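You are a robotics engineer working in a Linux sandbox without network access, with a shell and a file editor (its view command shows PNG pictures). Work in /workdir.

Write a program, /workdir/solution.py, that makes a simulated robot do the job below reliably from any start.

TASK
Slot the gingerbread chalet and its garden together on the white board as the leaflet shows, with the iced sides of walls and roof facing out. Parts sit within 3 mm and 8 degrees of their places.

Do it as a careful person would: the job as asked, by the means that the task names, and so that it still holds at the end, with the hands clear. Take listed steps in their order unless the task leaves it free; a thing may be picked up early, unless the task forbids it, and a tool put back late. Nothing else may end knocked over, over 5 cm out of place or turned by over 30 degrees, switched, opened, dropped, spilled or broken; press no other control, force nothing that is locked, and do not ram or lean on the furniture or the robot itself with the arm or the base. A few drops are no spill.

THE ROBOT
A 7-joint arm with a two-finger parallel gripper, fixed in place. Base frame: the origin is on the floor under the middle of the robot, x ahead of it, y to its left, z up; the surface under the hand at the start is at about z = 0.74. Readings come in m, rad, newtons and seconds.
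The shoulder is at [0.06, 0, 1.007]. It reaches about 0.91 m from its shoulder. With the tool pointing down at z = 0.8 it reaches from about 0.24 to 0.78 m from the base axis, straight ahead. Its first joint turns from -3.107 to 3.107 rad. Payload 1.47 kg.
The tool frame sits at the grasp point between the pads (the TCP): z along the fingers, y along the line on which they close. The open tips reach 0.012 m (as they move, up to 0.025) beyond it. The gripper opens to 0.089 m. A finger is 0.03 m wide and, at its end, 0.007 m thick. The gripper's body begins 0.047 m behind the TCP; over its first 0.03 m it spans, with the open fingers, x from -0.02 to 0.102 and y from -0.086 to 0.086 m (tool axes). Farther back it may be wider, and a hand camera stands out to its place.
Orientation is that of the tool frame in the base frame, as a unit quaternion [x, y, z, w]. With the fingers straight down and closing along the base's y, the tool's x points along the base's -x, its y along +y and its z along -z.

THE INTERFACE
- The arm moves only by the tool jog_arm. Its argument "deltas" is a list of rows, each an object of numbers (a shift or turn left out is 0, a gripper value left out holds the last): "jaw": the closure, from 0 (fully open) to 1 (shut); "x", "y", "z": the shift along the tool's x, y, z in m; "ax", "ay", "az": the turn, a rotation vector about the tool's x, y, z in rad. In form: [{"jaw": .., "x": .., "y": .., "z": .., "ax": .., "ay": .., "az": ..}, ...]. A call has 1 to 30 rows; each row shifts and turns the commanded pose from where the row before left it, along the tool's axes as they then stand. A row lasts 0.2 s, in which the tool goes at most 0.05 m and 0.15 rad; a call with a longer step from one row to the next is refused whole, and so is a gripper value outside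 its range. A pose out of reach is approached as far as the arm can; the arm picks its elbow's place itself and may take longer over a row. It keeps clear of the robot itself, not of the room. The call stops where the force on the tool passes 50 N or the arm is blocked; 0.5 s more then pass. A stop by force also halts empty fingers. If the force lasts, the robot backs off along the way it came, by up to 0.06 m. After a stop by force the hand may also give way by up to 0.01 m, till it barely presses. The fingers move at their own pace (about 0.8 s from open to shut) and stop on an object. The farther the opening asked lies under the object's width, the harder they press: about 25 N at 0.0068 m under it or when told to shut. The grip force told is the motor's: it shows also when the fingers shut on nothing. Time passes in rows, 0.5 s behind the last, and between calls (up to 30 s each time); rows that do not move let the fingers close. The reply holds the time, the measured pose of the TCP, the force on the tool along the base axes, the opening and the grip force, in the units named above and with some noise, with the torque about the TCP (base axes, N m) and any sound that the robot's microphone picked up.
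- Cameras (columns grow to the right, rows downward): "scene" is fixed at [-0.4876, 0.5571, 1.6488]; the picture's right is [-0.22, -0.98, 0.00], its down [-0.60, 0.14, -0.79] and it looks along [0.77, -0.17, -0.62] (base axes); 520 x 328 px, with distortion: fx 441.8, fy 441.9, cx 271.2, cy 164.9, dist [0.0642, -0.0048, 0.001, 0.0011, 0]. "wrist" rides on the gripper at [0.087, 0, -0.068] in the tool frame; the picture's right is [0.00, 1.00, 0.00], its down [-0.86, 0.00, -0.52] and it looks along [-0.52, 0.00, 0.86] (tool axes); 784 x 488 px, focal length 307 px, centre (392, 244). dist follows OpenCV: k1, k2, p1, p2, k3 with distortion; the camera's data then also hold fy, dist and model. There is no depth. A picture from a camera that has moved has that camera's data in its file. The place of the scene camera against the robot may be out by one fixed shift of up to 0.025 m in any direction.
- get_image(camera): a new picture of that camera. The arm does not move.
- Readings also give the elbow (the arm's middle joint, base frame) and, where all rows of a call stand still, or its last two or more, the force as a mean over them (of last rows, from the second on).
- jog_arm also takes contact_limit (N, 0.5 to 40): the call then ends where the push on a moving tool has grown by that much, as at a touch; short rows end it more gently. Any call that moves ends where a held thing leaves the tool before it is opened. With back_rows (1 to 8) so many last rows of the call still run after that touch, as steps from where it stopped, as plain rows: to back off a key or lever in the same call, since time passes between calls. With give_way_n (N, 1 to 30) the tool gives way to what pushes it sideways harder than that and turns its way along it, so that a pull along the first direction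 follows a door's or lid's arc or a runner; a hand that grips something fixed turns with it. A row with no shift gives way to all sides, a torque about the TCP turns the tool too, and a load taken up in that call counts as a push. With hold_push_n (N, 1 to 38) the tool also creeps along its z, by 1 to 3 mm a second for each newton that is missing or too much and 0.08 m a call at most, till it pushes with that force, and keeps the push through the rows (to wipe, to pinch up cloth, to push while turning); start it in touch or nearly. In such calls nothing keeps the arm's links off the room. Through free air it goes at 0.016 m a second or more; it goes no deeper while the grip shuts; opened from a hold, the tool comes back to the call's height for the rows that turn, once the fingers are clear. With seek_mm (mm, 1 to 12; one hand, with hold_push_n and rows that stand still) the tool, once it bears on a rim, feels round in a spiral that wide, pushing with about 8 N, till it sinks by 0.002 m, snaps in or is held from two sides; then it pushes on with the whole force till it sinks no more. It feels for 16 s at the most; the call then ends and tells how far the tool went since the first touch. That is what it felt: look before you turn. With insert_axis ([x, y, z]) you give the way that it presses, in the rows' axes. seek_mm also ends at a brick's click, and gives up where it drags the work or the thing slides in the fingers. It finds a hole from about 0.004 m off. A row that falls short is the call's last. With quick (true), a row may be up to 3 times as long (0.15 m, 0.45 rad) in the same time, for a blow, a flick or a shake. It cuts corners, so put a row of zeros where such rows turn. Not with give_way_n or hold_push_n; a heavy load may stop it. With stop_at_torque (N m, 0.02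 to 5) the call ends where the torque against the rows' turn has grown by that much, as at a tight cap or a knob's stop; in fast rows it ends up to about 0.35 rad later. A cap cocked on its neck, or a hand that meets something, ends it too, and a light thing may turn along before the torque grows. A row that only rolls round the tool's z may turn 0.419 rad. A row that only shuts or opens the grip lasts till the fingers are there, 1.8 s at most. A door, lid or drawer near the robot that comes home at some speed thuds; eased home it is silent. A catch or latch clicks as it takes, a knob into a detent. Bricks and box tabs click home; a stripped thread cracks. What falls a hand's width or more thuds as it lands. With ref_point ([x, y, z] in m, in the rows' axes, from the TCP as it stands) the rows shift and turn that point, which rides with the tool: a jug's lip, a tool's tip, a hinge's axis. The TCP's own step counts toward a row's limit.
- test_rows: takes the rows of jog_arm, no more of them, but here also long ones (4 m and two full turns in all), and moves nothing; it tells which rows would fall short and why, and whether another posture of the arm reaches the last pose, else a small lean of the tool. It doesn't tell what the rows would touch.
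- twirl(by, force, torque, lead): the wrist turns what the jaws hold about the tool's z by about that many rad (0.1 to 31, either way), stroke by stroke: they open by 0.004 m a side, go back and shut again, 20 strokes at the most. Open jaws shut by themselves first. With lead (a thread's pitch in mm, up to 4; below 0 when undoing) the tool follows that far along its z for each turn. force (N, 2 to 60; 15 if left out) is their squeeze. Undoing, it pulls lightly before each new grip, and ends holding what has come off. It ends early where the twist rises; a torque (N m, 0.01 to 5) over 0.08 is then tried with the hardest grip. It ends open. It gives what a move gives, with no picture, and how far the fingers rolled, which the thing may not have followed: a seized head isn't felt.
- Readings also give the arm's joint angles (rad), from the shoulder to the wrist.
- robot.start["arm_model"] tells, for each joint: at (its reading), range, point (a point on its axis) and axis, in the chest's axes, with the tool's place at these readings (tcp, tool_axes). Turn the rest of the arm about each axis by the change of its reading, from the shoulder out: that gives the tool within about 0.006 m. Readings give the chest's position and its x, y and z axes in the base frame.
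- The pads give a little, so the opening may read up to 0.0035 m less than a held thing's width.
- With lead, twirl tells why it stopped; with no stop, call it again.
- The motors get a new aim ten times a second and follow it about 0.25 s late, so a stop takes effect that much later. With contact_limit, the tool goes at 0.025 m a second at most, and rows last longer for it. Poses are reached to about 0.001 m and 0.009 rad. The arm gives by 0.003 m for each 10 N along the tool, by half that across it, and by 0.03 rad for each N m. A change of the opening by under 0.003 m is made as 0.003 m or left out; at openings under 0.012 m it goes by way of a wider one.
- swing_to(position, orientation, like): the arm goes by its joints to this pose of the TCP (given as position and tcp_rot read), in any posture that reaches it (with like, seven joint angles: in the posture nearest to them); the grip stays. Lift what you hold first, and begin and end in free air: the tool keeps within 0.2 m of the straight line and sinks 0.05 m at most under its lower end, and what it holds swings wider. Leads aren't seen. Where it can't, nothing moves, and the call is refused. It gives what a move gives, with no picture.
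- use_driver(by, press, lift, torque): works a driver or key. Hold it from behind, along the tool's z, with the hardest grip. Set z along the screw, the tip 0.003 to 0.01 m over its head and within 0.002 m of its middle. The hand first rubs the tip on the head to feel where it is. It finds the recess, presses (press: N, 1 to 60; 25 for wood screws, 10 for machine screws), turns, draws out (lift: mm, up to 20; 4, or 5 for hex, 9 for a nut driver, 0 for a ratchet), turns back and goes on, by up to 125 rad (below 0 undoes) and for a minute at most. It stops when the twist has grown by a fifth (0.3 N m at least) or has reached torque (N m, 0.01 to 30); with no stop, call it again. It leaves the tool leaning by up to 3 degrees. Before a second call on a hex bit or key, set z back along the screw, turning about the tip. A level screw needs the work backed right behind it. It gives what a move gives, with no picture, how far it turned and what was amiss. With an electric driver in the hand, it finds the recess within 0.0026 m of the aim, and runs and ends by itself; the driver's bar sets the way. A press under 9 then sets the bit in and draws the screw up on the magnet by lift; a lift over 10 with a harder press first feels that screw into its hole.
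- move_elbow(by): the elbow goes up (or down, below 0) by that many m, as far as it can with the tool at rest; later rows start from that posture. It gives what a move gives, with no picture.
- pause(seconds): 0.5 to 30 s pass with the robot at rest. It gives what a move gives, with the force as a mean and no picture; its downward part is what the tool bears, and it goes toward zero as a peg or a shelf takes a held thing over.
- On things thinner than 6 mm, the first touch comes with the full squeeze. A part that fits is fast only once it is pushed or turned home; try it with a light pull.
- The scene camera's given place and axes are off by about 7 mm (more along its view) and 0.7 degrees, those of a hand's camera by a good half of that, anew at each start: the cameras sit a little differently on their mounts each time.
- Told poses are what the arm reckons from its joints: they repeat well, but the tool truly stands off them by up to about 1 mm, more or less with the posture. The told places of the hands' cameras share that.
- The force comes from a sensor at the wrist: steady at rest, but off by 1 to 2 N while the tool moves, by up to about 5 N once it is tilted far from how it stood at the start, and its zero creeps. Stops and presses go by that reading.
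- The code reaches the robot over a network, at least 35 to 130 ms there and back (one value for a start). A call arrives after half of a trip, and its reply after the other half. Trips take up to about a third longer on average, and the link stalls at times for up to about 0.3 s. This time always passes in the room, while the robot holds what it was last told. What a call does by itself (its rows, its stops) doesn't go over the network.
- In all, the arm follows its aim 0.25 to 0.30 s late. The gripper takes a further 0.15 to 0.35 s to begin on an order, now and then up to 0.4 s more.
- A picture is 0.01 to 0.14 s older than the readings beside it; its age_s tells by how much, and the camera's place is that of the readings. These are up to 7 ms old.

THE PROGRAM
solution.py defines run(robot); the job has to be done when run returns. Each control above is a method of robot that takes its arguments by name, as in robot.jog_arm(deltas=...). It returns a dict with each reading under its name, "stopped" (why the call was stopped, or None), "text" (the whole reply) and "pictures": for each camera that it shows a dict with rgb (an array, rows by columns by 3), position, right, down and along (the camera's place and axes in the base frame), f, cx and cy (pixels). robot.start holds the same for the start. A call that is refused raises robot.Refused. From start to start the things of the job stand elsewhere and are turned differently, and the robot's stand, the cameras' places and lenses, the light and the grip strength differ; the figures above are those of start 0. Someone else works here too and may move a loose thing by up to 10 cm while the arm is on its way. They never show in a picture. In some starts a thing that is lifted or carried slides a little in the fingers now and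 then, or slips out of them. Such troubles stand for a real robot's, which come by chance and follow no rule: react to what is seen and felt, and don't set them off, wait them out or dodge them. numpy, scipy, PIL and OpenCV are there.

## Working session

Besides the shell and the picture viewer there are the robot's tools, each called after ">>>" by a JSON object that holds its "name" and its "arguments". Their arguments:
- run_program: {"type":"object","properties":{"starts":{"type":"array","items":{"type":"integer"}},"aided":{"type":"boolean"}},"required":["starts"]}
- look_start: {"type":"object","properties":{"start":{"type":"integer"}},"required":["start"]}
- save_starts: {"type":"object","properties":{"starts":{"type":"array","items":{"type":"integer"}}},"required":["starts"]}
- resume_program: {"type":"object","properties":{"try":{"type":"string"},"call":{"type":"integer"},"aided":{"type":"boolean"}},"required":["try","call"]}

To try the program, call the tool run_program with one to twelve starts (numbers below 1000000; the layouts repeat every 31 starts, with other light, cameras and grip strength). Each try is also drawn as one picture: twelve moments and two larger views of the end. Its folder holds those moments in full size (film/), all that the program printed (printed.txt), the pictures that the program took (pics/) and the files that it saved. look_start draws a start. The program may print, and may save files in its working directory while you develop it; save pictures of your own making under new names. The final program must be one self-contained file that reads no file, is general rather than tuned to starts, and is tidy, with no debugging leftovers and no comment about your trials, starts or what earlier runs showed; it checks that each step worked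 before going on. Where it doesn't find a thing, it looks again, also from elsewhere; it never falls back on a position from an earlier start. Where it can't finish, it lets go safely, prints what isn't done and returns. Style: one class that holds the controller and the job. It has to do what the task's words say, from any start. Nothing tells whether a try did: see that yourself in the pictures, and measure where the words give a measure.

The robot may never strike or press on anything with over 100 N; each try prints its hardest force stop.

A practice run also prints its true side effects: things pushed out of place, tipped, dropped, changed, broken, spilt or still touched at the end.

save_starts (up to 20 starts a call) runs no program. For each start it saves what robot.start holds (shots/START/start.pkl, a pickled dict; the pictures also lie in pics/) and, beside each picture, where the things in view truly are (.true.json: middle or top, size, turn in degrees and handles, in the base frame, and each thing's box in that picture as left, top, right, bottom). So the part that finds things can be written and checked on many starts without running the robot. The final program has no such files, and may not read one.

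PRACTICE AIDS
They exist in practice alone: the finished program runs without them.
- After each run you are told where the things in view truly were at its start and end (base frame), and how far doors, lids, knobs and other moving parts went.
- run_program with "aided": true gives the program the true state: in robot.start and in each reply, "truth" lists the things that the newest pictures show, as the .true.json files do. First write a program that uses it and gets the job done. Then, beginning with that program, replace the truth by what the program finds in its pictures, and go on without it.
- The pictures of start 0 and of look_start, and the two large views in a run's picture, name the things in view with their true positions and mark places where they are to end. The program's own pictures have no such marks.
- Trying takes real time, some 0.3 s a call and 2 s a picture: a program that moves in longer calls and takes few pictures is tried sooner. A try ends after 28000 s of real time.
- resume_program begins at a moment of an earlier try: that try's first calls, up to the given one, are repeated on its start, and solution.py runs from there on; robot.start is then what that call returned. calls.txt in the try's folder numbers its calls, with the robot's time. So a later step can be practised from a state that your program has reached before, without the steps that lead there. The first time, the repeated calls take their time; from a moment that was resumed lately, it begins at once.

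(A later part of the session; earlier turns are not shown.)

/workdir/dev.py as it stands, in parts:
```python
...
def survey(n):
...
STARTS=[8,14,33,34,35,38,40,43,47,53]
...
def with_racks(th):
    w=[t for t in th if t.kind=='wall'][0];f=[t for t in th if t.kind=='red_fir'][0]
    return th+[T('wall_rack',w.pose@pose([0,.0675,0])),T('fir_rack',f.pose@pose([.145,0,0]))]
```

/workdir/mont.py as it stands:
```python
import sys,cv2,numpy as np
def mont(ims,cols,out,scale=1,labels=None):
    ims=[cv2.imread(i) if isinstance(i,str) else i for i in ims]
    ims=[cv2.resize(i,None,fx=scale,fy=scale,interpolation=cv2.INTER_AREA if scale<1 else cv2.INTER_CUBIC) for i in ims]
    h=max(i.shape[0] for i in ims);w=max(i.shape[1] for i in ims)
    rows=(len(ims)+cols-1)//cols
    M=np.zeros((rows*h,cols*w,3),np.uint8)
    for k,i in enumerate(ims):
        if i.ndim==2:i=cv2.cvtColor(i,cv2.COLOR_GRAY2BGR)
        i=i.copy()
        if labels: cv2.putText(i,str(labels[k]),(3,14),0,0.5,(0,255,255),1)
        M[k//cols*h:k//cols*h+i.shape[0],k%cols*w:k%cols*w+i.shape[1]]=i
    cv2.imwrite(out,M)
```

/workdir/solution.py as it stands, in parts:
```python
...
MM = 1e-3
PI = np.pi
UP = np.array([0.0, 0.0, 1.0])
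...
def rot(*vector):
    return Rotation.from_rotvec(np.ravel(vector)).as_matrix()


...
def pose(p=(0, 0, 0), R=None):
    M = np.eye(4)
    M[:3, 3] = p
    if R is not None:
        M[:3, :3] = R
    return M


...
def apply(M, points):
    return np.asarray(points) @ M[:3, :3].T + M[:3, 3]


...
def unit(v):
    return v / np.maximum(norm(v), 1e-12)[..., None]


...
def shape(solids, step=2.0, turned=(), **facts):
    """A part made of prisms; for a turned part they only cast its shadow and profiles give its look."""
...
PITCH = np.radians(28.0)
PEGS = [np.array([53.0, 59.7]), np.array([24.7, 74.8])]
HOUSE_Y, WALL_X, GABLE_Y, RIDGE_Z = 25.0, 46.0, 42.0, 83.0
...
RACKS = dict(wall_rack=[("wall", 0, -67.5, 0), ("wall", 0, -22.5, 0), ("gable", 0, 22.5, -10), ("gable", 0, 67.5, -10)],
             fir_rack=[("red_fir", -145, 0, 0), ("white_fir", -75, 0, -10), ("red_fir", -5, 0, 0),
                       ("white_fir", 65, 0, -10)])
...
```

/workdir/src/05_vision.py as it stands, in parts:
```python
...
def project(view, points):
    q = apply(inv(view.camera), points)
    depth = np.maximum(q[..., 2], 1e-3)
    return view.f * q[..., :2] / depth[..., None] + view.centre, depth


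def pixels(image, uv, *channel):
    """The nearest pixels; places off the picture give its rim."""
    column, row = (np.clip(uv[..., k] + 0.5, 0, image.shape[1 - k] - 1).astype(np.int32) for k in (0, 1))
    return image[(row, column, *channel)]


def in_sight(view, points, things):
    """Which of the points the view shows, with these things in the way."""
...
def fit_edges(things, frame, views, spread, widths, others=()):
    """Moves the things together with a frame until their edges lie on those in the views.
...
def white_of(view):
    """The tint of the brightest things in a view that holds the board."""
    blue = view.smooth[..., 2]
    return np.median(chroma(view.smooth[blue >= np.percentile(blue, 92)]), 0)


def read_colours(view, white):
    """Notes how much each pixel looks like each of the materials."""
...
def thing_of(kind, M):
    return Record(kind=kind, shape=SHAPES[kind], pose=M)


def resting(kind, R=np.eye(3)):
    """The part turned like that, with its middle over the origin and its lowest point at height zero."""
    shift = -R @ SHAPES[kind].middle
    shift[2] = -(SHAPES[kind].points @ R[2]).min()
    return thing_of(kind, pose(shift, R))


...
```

```bash
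cd /workdir
cat > build.sh <<'E'
#!/bin/bash
# ./build.sh = with DEV lines ; ./build.sh final = stripped
cd /workdir
if [ "$1" = final ]; then cat src/*.py | grep -v '#DEV$' > solution.py; else cat src/*.py > solution.py; fi
python3 -c "import ast;ast.parse(open('solution.py').read())" && wc -l solution.py
E
chmod +x build.sh
cat > src/07_kit.py <<'E'


def handling(width, pinch, height, depths, slides, spins, entry, short=0.0, plain=1.0):
    """How a part is gripped and fitted, from millimetres.

    The fingers close to pinch under its width, reach one of the depths below the given height and may
    slide along it.  It looks the same in so many spins, meets its seat at entry above it and may be let
    go short above it.  Plain is the share of it that icing leaves bare."""
    return Record(width=width * MM, pinch=pinch * MM, point=UP * height * MM, depths=np.array(depths) * MM,
                  slides=np.array(slides) * MM, spins=spins, entry=entry * MM, short=short * MM, plain=plain)


HANDLING = dict(wall=handling(8, 1.5, 52, (24, 18), (0,), 2, 9),
                gable=handling(8, 1.3, 92, (33, 27), (0,), 2, 52),
                plank=handling(30.7, 2.6, 8, (6.5, 5), (0, -8, 8, -16, 16), 2, 9, 6.5, plain=0.6),
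                beam=handling(18, 2.2, 13, (6,), (0, -8, 8, -16, 16), 2, 9, 2),
                chimney=handling(21, 2.4, 27, (14, 9), (0, -8, 8), 4, 9),
                red_fir=handling(6, 1.7, 64, (35, 28), (0,), 2, 9),
                white_fir=handling(6, 1.7, 64, (13,), (0,), 2, 64, 16),
                toadstool=handling(26, 2.6, 21.5, (11,), (0, -8, 8), 24, 9))
SMALL = dict(chimney=np.radians(86), toadstool=np.radians(73))
ICED = ("wall", "gable")


def seat(x, y, z, yaw=0.0, slope=0.0):
    return pose(np.array([x, y, z]) * MM, rot(0, slope, 0) @ rot(0, 0, yaw))


STEPS = [("side walls", "wall", "board", [seat(s * WALL_X, HOUSE_Y, 0, s * PI / 2) for s in (-1, 1)]),
         ("gables", "gable", "wall", [seat(0, HOUSE_Y - GABLE_Y, 0), seat(0, HOUSE_Y + GABLE_Y, 0, PI)]),
         *[(f"{row} roof planks", "plank", "gable", [seat(s * x, HOUSE_Y, z, PI / 2, s * PITCH) for s in (-1, 1)])
           for row, (x, z) in zip(("lower", "upper"), PEGS)],
         ("ridge beam", "beam", "gable", [seat(0, HOUSE_Y, RIDGE_Z, PI / 2)]),
         ("chimney", "chimney", "beam", [seat(0, HOUSE_Y, RIDGE_Z + 13)]),
         ("red-dotted fir halves", "red_fir", "board", [seat(s * 97, -62, 0) for s in (-1, 1)]),
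         ("white-dotted fir halves", "white_fir", "red_fir", [seat(s * 97, -62, 0, PI / 2) for s in (-1, 1)]),
         ("toadstool", "toadstool", "board", [seat(36, -72, 0)])]


def middle(thing):
    return apply(thing.pose, thing.shape.middle)


def cloud(things):
    return np.vstack([apply(t.pose, t.shape.points) for t in things] + [np.zeros((0, 3))])


def lifted(M, height):
    """The pose moved along its own z."""
    return M @ pose(UP * height)


def layouts(kind):
    """The ways in which a thing may be met on the table, each a list of things in a level frame."""
    if kind in RACKS:
        rack = resting(kind)
        return [[thing_of(part, rack.pose @ seat(x, y, z)) for part, x, y, z in RACKS[kind]] + [rack]]
    return [[resting(kind)]] + ([[resting(kind, rot(0, SMALL[kind], 0))]] if kind in SMALL else [])


def icing_on(thing, side, views, others):
    """How far the palest spots of a wall's or gable's face outshine the rest, and on how many samples."""
    x, z = np.meshgrid(np.arange(-30, 30.1, 1.5), np.arange(14, 46, 1.5))
    points = apply(thing.pose, np.c_[x.ravel(), np.full(x.size, side * 4.3), z.ravel()] * MM)
    best = (0, 0.0)
    for view in views:
        facing = side * unit(view.camera[:3, 3] - points) @ thing.pose[:3, 1] > 0.25
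        shown = facing & in_sight(view, points, [thing] + others)
        if shown.sum() > best[0]:
            blue = pixels(view.smooth, project(view, points[shown])[0], 2) + 8
            best = (int(shown.sum()), np.percentile(blue, 93) / np.percentile(blue, 25))
    return best[::-1]
E
python3 - <<'E'
exec(open('/workdir/dev.py').read())
for n in STARTS:
    d,th,V=survey(n);th=with_racks(th);w=white_of(V[0]);[read_colours(v,w) for v in V]
    g=th[1:5]+[th[-2]];r=fit_edges(g,g[0].pose,V,[.005,.005,.001,.002,.002,.03],[.004,.002,.001])
    for t in g:t.pose=r.change@t.pose
    print(n,[[(round(float(a),1),b) for a,b in (icing_on(t,s,V,[o for o in th if o is not t]) for s in (-1,1))] for t in th[1:5]])
E
```

```text
8 [[(0.0, 0), (1.3, 902)], [(0.0, 0), (1.3, 902)], [(0.0, 0), (1.4, 902)], [(0.0, 0), (0.0, 0)]]
14 [[(0.0, 0), (1.3, 902)], [(0.0, 0), (1.4, 281)], [(0.0, 0), (1.2, 899)], [(0.0, 0), (0.0, 0)]]
33 [[(0.0, 0), (1.2, 902)], [(2.5, 902), (0.0, 0)], [(0.0, 0), (0.0, 0)], [(3.4, 902), (0.0, 0)]]
34 [[(0.0, 0), (1.3, 902)], [(4.5, 902), (1.3, 902)], [(0.0, 0), (1.4, 882)], [(7.1, 902), (0.0, 0)]]
35 [[(0.0, 0), (1.3, 902)], [(4.8, 902), (0.0, 0)], [(7.8, 327), (0.0, 0)], [(6.9, 869), (0.0, 0)]]
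38 [[(0.0, 0), (1.4, 863)], [(0.0, 0), (0.0, 0)], [(0.0, 0), (0.0, 0)], [(3.9, 898), (0.0, 0)]]
40 [[(0.0, 0), (1.2, 902)], [(7.3, 902), (0.0, 0)], [(7.0, 902), (0.0, 0)], [(7.8, 786), (0.0, 0)]]
43 [[(0.0, 0), (1.4, 902)], [(0.0, 0), (0.0, 0)], [(0.0, 0), (1.4, 902)], [(4.0, 902), (0.0, 0)]]
47 [[(0.0, 0), (0.0, 0)], [(0.0, 0), (0.0, 0)], [(0.0, 0), (0.0, 0)], [(2.3, 902), (0.0, 0)]]
53 [[(0.0, 0), (1.3, 902)], [(1.4, 405), (1.3, 902)], [(0.0, 0), (1.3, 902)], [(3.2, 902), (1.3, 425)]]
```

```bash
cd /workdir && ls && cat src/00_geom.py
```

```text
B1.npy
base.py
build.sh
cal0.py
dev.py
e1.py
e10.py
e2.py
e3.py
e4.py
e5.py
e6.py
e7.py
e8.py
e9.py
m2.py
m3.py
m4.py
meas.py
mk.sh
mont.py
pics
runs
shots
solution.py
src
start0
t0.py
t1.py
t2.py
t3.py
t4.py
t5.py
t6.py
tab.py
v
vis0.py
x1.npy
"""Builds the gingerbread chalet and its garden on the white board.

Every part is known by its shape.  The wrist camera is calibrated on the board; parts are found by
colour and measured by fitting their edges.  Before each insertion the held part and the house are
measured in one picture.  Lengths are in metres, except in the drawings of the parts (millimetres).
"""
import itertools
from types import SimpleNamespace as Record

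import cv2
import numpy as np
from scipy.optimize import least_squares
from scipy.spatial.transform import Rotation

MM = 1e-3
PI = np.pi
UP = np.array([0.0, 0.0, 1.0])
FULL = 0.089


def rot(*vector):
    return Rotation.from_rotvec(np.ravel(vector)).as_matrix()


def rotvec(R):
    return Rotation.from_matrix(R[:3, :3]).as_rotvec()


def pose(p=(0, 0, 0), R=None):
    M = np.eye(4)
    M[:3, 3] = p
    if R is not None:
        M[:3, :3] = R
    return M


def twist(x):
    return pose(x[:3], rot(x[3:]))


def untwist(M):
    return np.r_[M[:3, 3], rotvec(M)]


def inv(M):
    return pose(-M[:3, :3].T @ M[:3, 3], M[:3, :3].T)


def apply(M, points):
    return np.asarray(points) @ M[:3, :3].T + M[:3, 3]


def shifted(M, shift):
    return pose(M[:3, 3] + shift, M[:3, :3])


def norm(v):
    return np.linalg.norm(v, axis=-1)


def unit(v):
    return v / np.maximum(norm(v), 1e-12)[..., None]


def wrap(angle):
    return (angle + PI) % (2 * PI) - PI


def downward(heading):
    """Tool axes with the fingers down and the camera looking toward the heading."""
    return rot(0, 0, heading) @ np.diag([-1.0, 1.0, -1.0])


def rect(cx, cy, w, h):
    return [(cx - w / 2, cy - h / 2), (cx + w / 2, cy - h / 2), (cx + w / 2, cy + h / 2), (cx - w / 2, cy + h / 2)]


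def octagon(cx, cy, across):
    r = across / 2 / np.cos(PI / 8)
    return [(cx + r * np.cos(a), cy + r * np.sin(a)) for a in (np.arange(8) + 0.5) * PI / 4]


def mirrored(half):
    """A counter-clockwise outline from its right half, given from the bottom up."""
    return list(half) + [(-x, y) for x, y in reversed(half)]


def inside(points, a, b):
    """Even-odd test of 2-D points against the closed rings made of the segments a-b."""
    x, y = points[:, :1], points[:, 1:2]
    straddle = (a[:, 1] > y) != (b[:, 1] > y)
    rise = np.where(b[:, 1] == a[:, 1], 1.0, b[:, 1] - a[:, 1])
    return (straddle & (x < a[:, 0] + (y - a[:, 1]) * (b[:, 0] - a[:, 0]) / rise)).sum(1) % 2 == 1


def prism(outline, lo, hi, colour, holes=(), upright=False):
    """An outline in x-y drawn out along z, or an upright one in x-z drawn out along y."""
    rings = [np.array(outline) * MM] + [np.array(h)[::-1] * MM for h in holes]
    return Record(a=np.vstack(rings), b=np.vstack([np.roll(r, -1, 0) for r in rings]),
                  before=np.vstack([np.roll(r, 1, 0) for r in rings]), lo=lo * MM, hi=hi * MM, colour=colour,
                  axes=rot(PI / 2, 0, 0) if upright else np.eye(3))


def blocked(solid, eye, points):
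    """Which of the points the prism hides from the eye."""
    e, p = eye @ solid.axes, points @ solid.axes
    d = e - p
    lo = np.r_[solid.a.min(0), solid.lo]
    hi = np.r_[solid.a.max(0), solid.hi]
    d = np.where(np.abs(d) < 1e-9, 1e-9, d)
    t0, t1 = (lo - p) / d, (hi - p) / d
    enter, leave = np.maximum(np.minimum(t0, t1).max(1), 0), np.minimum(np.maximum(t0, t1).min(1), 1)
    hit = enter < leave
    k = np.flatnonzero(hit)
    if len(k):
        s = p[k, :2] + (enter[k, None] + 1e-6) * d[k, :2]
        r = (leave[k] - enter[k])[:, None] * d[k, :2]
        side, q = solid.b - solid.a, solid.a[None] - s[:, None]
        den = r[:, None, 0] * side[:, 1] - r[:, None, 1] * side[:, 0]
        den = np.where(np.abs(den) < 1e-15, 1e-15, den)
        t = (q[..., 0] * side[:, 1] - q[..., 1] * side[:, 0]) / den
        u = (q[..., 0] * r[:, None, 1] - q[..., 1] * r[:, None, 0]) / den
        hit[k] = ((t > 0) & (t < 1) & (u >= 0) & (u <= 1)).any(1) | inside(s, solid.a, solid.b)
    return hit


def prism_edges(solid, step):
    """Rows of point, direction and the normals of the two faces that meet there."""
    rows = []

    def line(p, q, n1, n2):
        length = norm(q - p)
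        count = int(round(length / step + 0.1))
        for t in (np.arange(count) + 0.5) / max(count, 1):
            rows.append([p + t * (q - p), (q - p) / length, n1, n2])

    for o, a, b in zip(solid.before, solid.a, solid.b):
        out, last = (np.r_[unit(np.array([v[1], -v[0]])), 0] for v in (b - a, a - o))
        line(np.r_[a, solid.hi], np.r_[b, solid.hi], UP, out)
        line(np.r_[b, solid.lo], np.r_[a, solid.lo], -UP, out)
        if out @ last < 0.95:
            line(np.r_[a, solid.lo], np.r_[a, solid.hi], last, out)
    return np.array(rows) @ solid.axes.T


def prism_faces(solid, step):
    """Rows of point and normal, spread over the faces."""
    lo, hi = solid.a.min(0), solid.a.max(0)
    spread = [l + (h - l) * (np.arange(n) + 0.5) / n for l, h in zip(np.r_[lo, solid.lo], np.r_[hi, solid.hi])
              for n in [max(1, int(round((h - l) / step)))]]
    grid = np.array(list(itertools.product(*spread[:2])))
    rows = [[np.r_[g, w], n] for g in grid[inside(grid, solid.a, solid.b)]
            for w, n in ((solid.hi, UP), (solid.lo, -UP))]
    for a, b in zip(solid.a, solid.b):
        count = int(round(norm(b - a) / step))
        out = np.r_[unit(np.array([b[1] - a[1], a[0] - b[0]])), 0]
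        rows += [[np.r_[a + (i + 0.5) / count * (b - a), w], out] for i in range(count) for w in spread[2]]
    return np.array(rows) @ solid.axes.T


def turned_skin(profile, sides=20):
    """Edge rows and face rows of the facets that a profile of (radius, height) sweeps about z."""
    r, z = (np.array(profile) * MM).T
    a = np.arange(sides) * 2 * PI / sides
    grid = np.stack([np.outer(r, np.cos(a)), np.outer(r, np.sin(a)), np.outer(z, np.ones(sides))], -1)
    round_step, up_step = np.roll(grid, -1, 1) - grid, grid[1:] - grid[:-1]
    normal = unit(np.cross(round_step[1:] + round_step[:-1], up_step))
    ribs = [grid[:-1] + up_step / 2, unit(up_step), np.roll(normal, 1, 1), normal]
    hoops = [(grid + round_step / 2)[1:-1], unit(round_step[1:-1]), normal[:-1], normal[1:]]
    faces = [grid[:-1] + up_step / 2 + (round_step[1:] + round_step[:-1]) / 4, normal]
    return (np.vstack([np.stack(rows, 2).reshape(-1, 4, 3) for rows in (ribs, hoops)]),
            np.stack(faces, 2).reshape(-1, 2, 3))


def shape(solids, step=2.0, turned=(), **facts):
    """A part made of prisms; for a turned part they only cast its shadow and profiles give its look."""
    skins = ([(*turned_skin(profile), colour) for profile, colour in turned]
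             or [(prism_edges(s, step * MM), prism_faces(s, 2 * step * MM), s.colour) for s in solids])
    edges, faces = (np.vstack([skin[k] for skin in skins]) for k in (0, 1))
    edge_colours, face_colours = (np.concatenate([[skin[2]] * len(skin[k]) for skin in skins]) for k in (0, 1))
    points = np.vstack([edges[:, 0], faces[:, 0]])
    outward = unit(edges[:, 2] + edges[:, 3])
    outer = (points @ outward.T).max(0) - (edges[:, 0] * outward).sum(1) < 2.5 * MM
    return Record(solids=solids, outer=outer, edges=edges, faces=faces, edge_colours=edge_colours, face_colours=face_colours,
                  points=points, middle=(points.min(0) + points.max(0)) / 2,
                  radius=norm(np.ptp(points, axis=0)) / 2, **facts)


def rounded(width, depth, radius):
    arc = np.linspace(0, PI / 2, 5)
    return [(sx * (width / 2 - radius) + radius * np.cos(a + k * PI / 2),
             sy * (depth / 2 - radius) + radius * np.sin(a + k * PI / 2))
            for k, (sx, sy) in enumerate(((1, 1), (-1, 1), (-1, -1), (1, -1))) for a in arc]


GINGER, WHITE, GREEN, RED, WOOD = range(5)
PITCH = np.radians(28.0)
PEGS = [np.array([53.0, 59.7]), np.array([24.7, 74.8])]
HOUSE_Y, WALL_X, GABLE_Y, RIDGE_Z = 25.0, 46.0, 42.0, 83.0


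def roof_peg(foot):
    down, out = np.array([np.cos(PITCH), -np.sin(PITCH)]), np.array([np.sin(PITCH), np.cos(PITCH)])
    return [tuple(foot + u * down + v * out) for u, v in ((6, 0), (6, 8), (5, 9), (-5, 9), (-6, 8), (-6, 0))]


FIR_SIDE = [(25, 0), (25, 4), (15, 23), (19.5, 23), (10.7, 43), (14.5, 43), (8.2, 64)]
STEM = [(0, -9), (3, -9), (4, -8), (4, -4), (4, 0), (7, 0), (7.2, 4), (7, 8), (6.6, 12), (6.4, 15)]
CAP = [(13 * np.sin(a), 21.5 - 8.5 * np.cos(a)) for a in np.linspace(0.5, PI, 11)]
SHAPES = dict(
    board=shape([prism(mirrored([(118, -100), (126.5, -96.5), (130, -88), (130, 88), (126.5, 96.5), (118, 100)]),
                       -16, 0, WHITE,
                       holes=[rect(s * WALL_X, HOUSE_Y, 8.5, 50.5) for s in (-1, 1)]
                       + [rect(s * 97, -62, 16.5, 6.5) for s in (-1, 1)] + [octagon(36, -72, 8.5)])], step=3.5),
    wall=shape([prism(mirrored([(24, -9), (25, -8), (25, 0), (56, 0), (56, 52), (48, 52), (46.4, 49.5), (46.4, 26),
                                (37.6, 26), (37.6, 49.5), (36, 52)]), -4, 4, GINGER, upright=True)]),
    gable=shape([prism(mirrored([(40, 0), (41.6, 2.5), (41.6, 26), (50.4, 26), (50.4, 2.5), (52, 0), (60, 0), (60, 56)]
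                                + roof_peg(PEGS[0]) + roof_peg(PEGS[1])
                                + [(9.3, RIDGE_Z), (4, RIDGE_Z), (4, 91), (3, 92)]), -4, 4, GINGER, upright=True)]),
    plank=shape([prism(rect(0, 0, 130, 30.7), 0, 8, GINGER, holes=[rect(s * GABLE_Y, 0, 9.3, 12.5) for s in (-1, 1)])]),
    beam=shape([prism(rect(0, 0, 130, 18), 0, 13, WHITE,
                      holes=[rect(s * GABLE_Y, 0, 9.3, 8.5) for s in (-1, 1)] + [rect(0, 0, 8.5, 8.5)])]),
    red_fir=shape([prism(mirrored([(7, -9), (8, -8), (8, 0)] + FIR_SIDE + [(5, 64), (3.4, 61.5), (3.4, 32)]),
                         -3, 3, GREEN, upright=True)], step=1.5),
    white_fir=shape([prism([(3.4, 32), (3.4, 2.5), (5, 0)] + mirrored(FIR_SIDE) + [(-5, 0), (-3.4, 2.5), (-3.4, 32)],
                           -3, 3, GREEN, upright=True)], step=1.5),
    chimney=shape([prism(rect(0, 0, 18, 18), 0, 25, GINGER), prism(rect(0, 0, 21, 21), 25, 29, WHITE),
                   prism(rect(0, 0, 8, 8), -9, 0, GINGER)], step=1.2),
    toadstool=shape([prism(octagon(0, 0, 6.6), -8, 0, WHITE), prism(octagon(0, 0, 11.5), 0.5, 15, WHITE),
                     prism(octagon(0, 0, 21.5), 18, 25, RED), prism(octagon(0, 0, 15), 15.5, 27.5, RED)],
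                    turned=[(STEM, WHITE), (CAP, RED)]),
    wall_rack=shape([prism(rounded(140, 180, 6), -22, 0, WOOD,
                           holes=[rect(0, y, w, 8.5) for y, w in ((-67.5, 50.5), (-22.5, 50.5), (22.5, 120.5),
                                                                  (67.5, 120.5))])], step=3.5),
    fir_rack=shape([prism(rounded(400, 50, 6), -22, 0, WOOD,
                          holes=[rect(x, 0, w, 6.5) for x, w in ((-145, 16.5), (-75, 50.5), (-5, 16.5), (65, 50.5))]
                          + [rect(125, 0, 8.5, 8.5), octagon(170, 0, 8.5)])], step=3.5))
RACKS = dict(wall_rack=[("wall", 0, -67.5, 0), ("wall", 0, -22.5, 0), ("gable", 0, 22.5, -10), ("gable", 0, 67.5, -10)],
             fir_rack=[("red_fir", -145, 0, 0), ("white_fir", -75, 0, -10), ("red_fir", -5, 0, 0),
                       ("white_fir", 65, 0, -10)])


def tip_length(opening):
    """How far the fingertips reach beyond the TCP."""
    return np.interp(opening, [0, 0.008, 0.018, 0.031, 0.045, 0.06, 0.075, FULL],
                     [0.0248, 0.0254, 0.0256, 0.0252, 0.0238, 0.0214, 0.0177, 0.0127])


def hand_boxes(opening):
    """Low and high corners of the boxes that hold the fingers, the gripper and its camera, in tool axes."""
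    gap, tip = opening / 2 / MM, tip_length(opening) / MM
    finger = [(15.5, gap, gap + 7.5, tip - 20, tip), (16, gap, gap + 13, tip - 39, tip - 20),
              (16, gap, gap + 22, tip - 50, tip - 39), (18, 0, gap + 34, -47, tip - 50)]
    boxes = [[(-w, min(s * a, s * b), top), (w, max(s * a, s * b), end)]
             for w, a, b, top, end in finger for s in (-1, 1)]
    wide = max(50, gap + 42)
    return np.array(boxes + [[(-22, -wide, -77), (102, wide, -47)], [(-45, -62, -250), (115, 62, -77)]]) * MM
```

```bash
cd /workdir && cat src/05_vision.py
```

```text
def make_view(picture, camera, hand=None, opening=FULL):
    """A picture with its camera's pose; what the fingers hide is marked as unseen."""
    rgb, f, centre = picture["rgb"], picture["f"], np.array([picture["cx"], picture["cy"]])
    if picture.get("dist") is not None:
        lens = np.array([[f, 0, centre[0]], [0, picture.get("fy", f), centre[1]], [0, 0, 1]])
        rgb = cv2.undistort(rgb, lens, np.array(picture["dist"], float))
    view = Record(rgb=rgb, camera=camera, f=f, centre=centre, looks=None,
                  smooth=cv2.GaussianBlur(rgb.astype(np.float32), (0, 0), 0.6))
    hidden = np.zeros(rgb.shape[:2], np.uint8)
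    for box in hand_boxes(opening)[:8] if hand is not None else ():
        corners = project(view, apply(hand, list(itertools.product(*box.T))))[0]
        cv2.fillConvexPoly(hidden, cv2.convexHull(np.round(corners).astype(np.int32)), 1)
    hidden[[0, -1]] = hidden[:, [0, -1]] = 1
    view.seen = cv2.dilate(hidden, np.ones((7, 7), np.uint8)) == 0
    return view


def project(view, points):
    q = apply(inv(view.camera), points)
    depth = np.maximum(q[..., 2], 1e-3)
    return view.f * q[..., :2] / depth[..., None] + view.centre, depth


def pixels(image, uv, *channel):
    """The nearest pixels; places off the picture give its rim."""
    column, row = (np.clip(uv[..., k] + 0.5, 0, image.shape[1 - k] - 1).astype(np.int32) for k in (0, 1))
    return image[(row, column, *channel)]


def in_sight(view, points, things):
    """Which of the points the view shows, with these things in the way."""
    eye = view.camera[:3, 3]
    free = pixels(view.seen, project(view, points)[0])
    rays = unit(points - eye)
    for thing in things:
        back = inv(thing.pose)
        near = free & (norm(np.cross(rays, apply(thing.pose, thing.shape.middle) - eye)) < thing.shape.radius + MM)
        for solid in thing.shape.solids if near.any() else ():
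            free[near] &= ~blocked(solid, apply(back, eye), apply(back, points[near]))
    return free


def visible_edges(view, things, others=()):
    """Samples of the edges that the view shows: point, direction, and whether it lies on an outline."""
    rows, outlines = [], []
    for thing in things:
        e = thing.shape.edges
        sight = apply(inv(thing.pose), view.camera[:3, 3]) - e[:, 0]
        front = (sight[:, None] * e[:, 2:]).sum(2) > 0
        outline = front[:, 0] != front[:, 1]
        keep = outline | (front.all(1) & ((e[:, 2] * e[:, 3]).sum(1) < 0.6))
        keep &= norm(np.cross(unit(sight), e[:, 1])) > 0.25
        rows.append(e[keep] @ thing.pose[:3, :3].T + np.outer([1, 0, 0, 0], thing.pose[:3, 3]))
        outlines.append(outline[keep])
    rows, outlines = np.vstack(rows), np.concatenate(outlines)
    free = in_sight(view, rows[:, 0] + 0.1 * MM * (rows[:, 2] + rows[:, 3]), list(things) + list(others))
    return rows[free, 0], rows[free, 1], outlines[free]


def edge_matches(view, points, directions, width):
    """The strongest colour steps across each edge, within a width in metres or a few pixels."""
    uv, depth = project(view, points)
    along = unit(project(view, points + 0.1 * MM * directions)[0] - uv)
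    across = along[:, ::-1] * [-1, 1]
    reach = float(np.clip(width * view.f / np.median(depth), 2.0, 30.0))
    steps = np.arange(-np.ceil(reach) - 1, np.ceil(reach) + 1.1, 0.5)
    line = uv[:, None] + steps[:, None] * across[:, None]
    profile = sum(cv2.remap(view.smooth, (line + s * along[:, None]).astype(np.float32), None, cv2.INTER_CUBIC)
                  for s in (-1.0, 0.0, 1.0)) / 3
    change = profile[:, 2:] - profile[:, :-2]
    grey = change.mean(2)
    slope = np.sqrt(grey ** 2 + 2 * ((change - grey[..., None]) ** 2).sum(2))
    a, b, c = slope[:, :-2], slope[:, 1:-1], slope[:, 2:]
    strength = b / (profile[:, 2:-2].mean(2) + 40) * (b > a) * (b >= c) * pixels(view.seen, line[:, 2:-2])
    offset = steps[2:-2] + 0.25 * (a - c) / np.minimum(a - 2 * b + c, -1e-6)
    best = np.argsort(-strength, 1)[:, :4]
    strength, offset = np.take_along_axis(strength, best, 1), np.take_along_axis(offset, best, 1)
    return Record(across=across, reach=reach, weight=np.clip((strength - 0.025) / 0.1, 0, 1),
                  found=(uv * across).sum(1)[:, None] + np.clip(offset, -99, 99))


def moved(things, change):
    return [Record(shape=t.shape, pose=change @ t.pose) for t in things]


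def fit_edges(things, frame, views, spread, widths, others=()):
    """Moves the things together with a frame until their edges lie on those in the views.

    The spread says how far each of the frame's six coordinates is expected to be off."""
    now, stiffness = frame, np.diag(np.array(spread, float) ** -2)
    information, hits = stiffness, []
    for width in widths:
        sets = []
        for view in views:
            points, directions, outline = visible_edges(view, moved(things, now @ inv(frame)), others)
            if len(points) >= 8:
                sets.append((view, apply(inv(now), points), outline, edge_matches(view, points, directions, width)))
        for narrowing in (0.6, 0.5, 0.4, 0.3, 0.25, 0.25):
            information, pull, hits = stiffness.copy(), -stiffness @ untwist(inv(frame) @ now), []
            for view, local, outline, match in sets:
                uv, depth = project(view, apply(now, local))
                miss = match.found - (uv * match.across).sum(1)[:, None]
                sigma = max(narrowing * match.reach, 0.55)
                weight = match.weight * np.exp(-0.5 * (miss / sigma) ** 2)
                hits.append(np.c_[weight.max(1) > 0.1, outline])
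                weight /= (weight.sum(1, keepdims=True) + 0.25) * sigma ** 2 * 4
                slope = np.c_[view.f * match.across, -((uv - view.centre) * match.across).sum(1)] / depth[:, None]
                slope = slope @ view.camera[:3, :3].T @ now[:3, :3]
                slope = np.c_[slope, np.cross(local, slope)]
                information += slope.T @ (slope * weight.sum(1)[:, None])
                pull += slope.T @ (weight * miss).sum(1)
            now = now @ twist(np.linalg.solve(information, pull))
    hits = np.vstack(hits + [np.zeros((0, 2), bool)])
    return Record(frame=now, change=now @ inv(frame), information=information, count=int(hits[:, 1].sum()),
                  support=hits[hits[:, 1], 0].sum() / (hits[:, 1].sum() + 3))


def hand_eye(sightings, board):
    """The camera's error on its mount and the board's pose, from (told camera, fit of the board) pairs."""
    wobble = np.diag(np.square([0.5 * MM] * 3 + [0.002] * 3))
    weights = [np.linalg.cholesky(np.linalg.inv(np.linalg.inv(fit.information) + wobble)).T for _, fit in sightings]

    def misfit(x):
        rows = [w @ untwist(inv(told @ twist(x[:6]) @ fit.seen) @ board @ twist(x[6:]))
                for w, (told, fit) in zip(weights, sightings)]
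        return np.r_[np.concatenate(rows), x[:3] / 0.01, x[3:6] / 0.02, x[9:11] / 0.001]

    x = least_squares(misfit, np.zeros(12), loss="soft_l1", f_scale=2.0, x_scale=MM).x
    return twist(x[:6]), board @ twist(x[6:]), np.abs(misfit(x)[:-8]).reshape(-1, 6).max(1)


def chroma(rgb):
    tone = np.log(rgb + 5.0)
    return tone[..., :2] - tone[..., 1:]


def white_of(view):
    """The tint of the brightest things in a view that holds the board."""
    blue = view.smooth[..., 2]
    return np.median(chroma(view.smooth[blue >= np.percentile(blue, 92)]), 0)


def read_colours(view, white):
    """Notes how much each pixel looks like each of the materials."""
    def ramp(x, low, high):
        return np.clip((x - low) / (high - low), 0, 1)

    rgb = cv2.GaussianBlur(view.smooth, (0, 0), 0.7)
    a, b = np.moveaxis(chroma(rgb) - white, 2, 0)
    view.looks = np.dstack([ramp(a + b, 0.8, 1.1) * ramp(b, 0.22, 0.42),
                            ramp(a + b, 0.3, 0.14) * ramp(rgb.mean(2), 45, 80),
                            ramp(b - a, 0.45, 0.85),
                            ramp(a - b, 0.35, 0.65) * ramp(rgb[..., 0], 35, 65),
                            ramp(a + b, 0.42, 0.55) * ramp(a + b, 1.05, 0.85)]).astype(np.float32)
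    view.looks[~view.seen] = -1
    return view


def discounting(view, things):
    """The view with no say on a colour wherever one of the things accounts for that colour."""
    looks = view.looks.copy()
    for thing in things:
        uv, depth = project(view, apply(thing.pose, thing.shape.edges[:, 0]))
        if depth.min() > 0.02:
            covered = cv2.fillConvexPoly(np.zeros(looks.shape[:2], np.uint8), cv2.convexHull(uv.astype(np.int32)), 1)
            covered = cv2.dilate(covered, np.ones((4, 4), np.uint8)) > 0
            for colour in set(thing.shape.face_colours):
                looks[covered, colour] = -1
    return Record(**dict(vars(view), looks=looks))


def probes(things, count, margin):
    """Points that should show a material's colour, and points just off the edges that should not."""
    inner, outer = [], []
    for t in things:
        R, f, e = t.pose[:3, :3].T, t.shape.faces, t.shape.edges[t.shape.outer]
        inner.append(np.c_[apply(t.pose, f[:, 0]), f[:, 1] @ R, f[:, 1] @ R, t.shape.face_colours])
        halo = e[:, 0] + margin * unit(e[:, 2] + e[:, 3])
        outer.append(np.c_[apply(t.pose, halo), e[:, 2] @ R, e[:, 3] @ R, t.shape.edge_colours[t.shape.outer]])
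    inner, outer = np.vstack(inner), np.vstack(outer)
    inner = inner[inner[:, 5] > -0.5]
    return [rows[(np.arange(min(count, len(rows))) * 0.6180339887 % 1 * len(rows)).astype(int)]
            for rows in (inner, outer)]


def colour_score(samples, frames, views, hiding=None):
    """How well the colours in the views agree with the probes, for each of many frames."""
    totals = np.zeros((2, 2, len(frames)))
    for view in views:
        relative = (inv(view.camera) @ frames).astype(np.float32)
        eyes = -np.einsum("kij,ki->kj", relative[:, :3, :3], relative[:, :3, 3])
        for total, rows, is_halo in zip(totals, samples, (False, True)):
            q = relative[:, :3, :3] @ rows[:, :3].T.astype(np.float32) + relative[:, :3, 3:]
            uv = np.moveaxis(view.f * q[:, :2] / np.maximum(q[:, 2:], 1e-3), 1, 2) + view.centre
            front = [eyes @ n.T > (rows[:, :3] * n).sum(1) for n in (rows[:, 3:6], rows[:, 6:9])]
            colours = rows[:, 9].astype(int)
            value = pixels(view.looks, uv, colours)
            used = (front[0] != front[1] if is_halo else front[0]) & (value >= 0)
            if hiding is not None:
                used[0] &= in_sight(view, apply(frames[0], rows[:, :3] + 0.2 * MM * rows[:, 3:6]), hiding[is_halo])
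            weight = used * np.array([1, 0.5, 1, 1, 0.2])[colours]
            total += (weight * value).sum(1), weight.sum(1)
    (shown, inner), (spilt, outer) = totals
    doubt = 0.08 * len(samples[0])
    return shown / (inner + doubt) - (spilt + 0.25 * doubt) / (outer + 0.5 * doubt)


def level_frames(places, yaws):
    frames = np.tile(np.eye(4), (len(places), len(yaws), 1, 1))
    frames[..., :3, :3] = Rotation.from_rotvec(np.outer(yaws, UP)).as_matrix()
    frames[..., :3, 3] = places[:, None]
    return frames.reshape(-1, 4, 4)


def grid_around(centre, radius, step):
    span = np.arange(-radius, radius + step / 2, step)
    return centre + np.stack(np.meshgrid(span, span, [0.0]), -1)[:, :, 0]


def seeds(thing, views, centre, radius, step):
    """Places over which the views show a patch of the thing's colours that is not much wider than the thing."""
    places = grid_around(centre, radius, step)
    points = apply(thing.pose, thing.shape.points)
    lift = UP * (points[:, 2].max() - min(np.ptp(points[:, 2]) / 2, 8 * MM))
    wide = int((np.sort(np.ptp(points, axis=0))[1] * 1.4 + 12 * MM) / step) | 1
    colours = [RED] if RED in thing.shape.face_colours else list(set(thing.shape.face_colours))
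    votes, count = 0.0, 0.5
    for view in views:
        value = pixels(view.looks, project(view, places + lift)[0])[..., colours]
        patch = cv2.morphologyEx(np.maximum(value, 0), cv2.MORPH_TOPHAT, np.ones((wide, wide), np.uint8))
        votes = votes + cv2.blur(np.atleast_3d(patch).max(2), (3, 3))
        count = count + (value >= 0).all(2)
    share = (votes / count * (norm((places - SHOULDER)[..., :2]) < 0.95) * (norm(places - centre) < radius)).ravel()
    return places.reshape(-1, 3)[np.argsort(-share)[:min(2000, int((share > 0.2).sum()))]]


def colour_search(things, views, centre, radius, step, turns, keep):
    """Likely level frames for things that are given in such a frame, the best first."""
    anchor = apply(things[0].pose, things[0].shape.middle)
    places = seeds(things[0], views, centre, radius, step)
    if not len(places):
        return []
    centring = pose(anchor * [-1, -1, 0])
    samples = probes(moved(things, centring), 70, 1.3 * step)
    turn_step = min(1.3 * step / norm(samples[1][:, :2]).max(), PI / 8)
    frames = level_frames(places, np.arange(0, 2 * PI / turns, turn_step))
    score = np.concatenate([colour_score(samples, frames[k:k + 3000], views) for k in range(0, len(frames), 3000)])
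    nudges = level_frames(grid_around(np.zeros(3), step, step / 2).reshape(-1, 3), np.linspace(-1, 1, 5) * turn_step)
    samples, found = probes(moved(things, centring), 200, step), []
    while len(found) < keep and score.max() > 0.12:
        best = frames[score.argmax()]
        near = best @ nudges
        found.append(near[colour_score(samples, near, views).argmax()] @ centring)
        angle = np.arctan2(frames[:, 1, 0], frames[:, 0, 0]) - np.arctan2(best[1, 0], best[0, 0])
        score[(norm(frames[:, :2, 3] - best[:2, 3]) < max(3 * step, 0.35 * things[0].shape.radius))
              & (np.abs(wrap(angle * turns)) < turns * 0.5)] = 0
    return found


def merit(things, views, others, fit):
    """Edges and colours taken together: about 0.5 or more for a thing that is really there."""
    hiding = [list(things) + list(others), list(others)]
    margin = 3.5 * np.median([project(v, things[0].pose[:3, 3])[1] / v.f for v in views])
    return fit.support * colour_score(probes(things, 250, max(margin, 3 * MM)), np.eye(4)[None], views, hiding)[0]


def thing_of(kind, M):
    return Record(kind=kind, shape=SHAPES[kind], pose=M)


def resting(kind, R=np.eye(3)):
    """The part turned like that, with its middle over the origin and its lowest point at height zero."""
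    shift = -R @ SHAPES[kind].middle
    shift[2] = -(SHAPES[kind].points @ R[2]).min()
    return thing_of(kind, pose(shift, R))


def detect(layout, views, centre, radius, others, keep, loose_height=1.5 * MM):
    """Where the things of the layout, which keep together, may stand: (merit, frame), the best first."""
    step = np.clip(layout[0].shape.radius / 9, 4 * MM, 12 * MM)
    turns = 2 if layout[0].kind in ("plank", "beam") else 1
    if layout[0].kind in ("chimney", "toadstool") and layout[0].pose[2, 2] > 0.99:
        turns = 4 if layout[0].kind == "chimney" else 16
    views, found = [discounting(view, others) for view in views], []
    for frame in colour_search(layout, views, centre, radius, step, turns, keep):
        things = moved(layout, frame)
        fit = fit_edges(things, frame, views, [step, step, loose_height, 0.004, 0.004, 0.1],
                        [step, step / 2, 1.5 * MM], others)
        found.append((merit(moved(things, fit.change), views, others, fit), fit.frame))
    return sorted(found, key=lambda entry: -entry[0])
```

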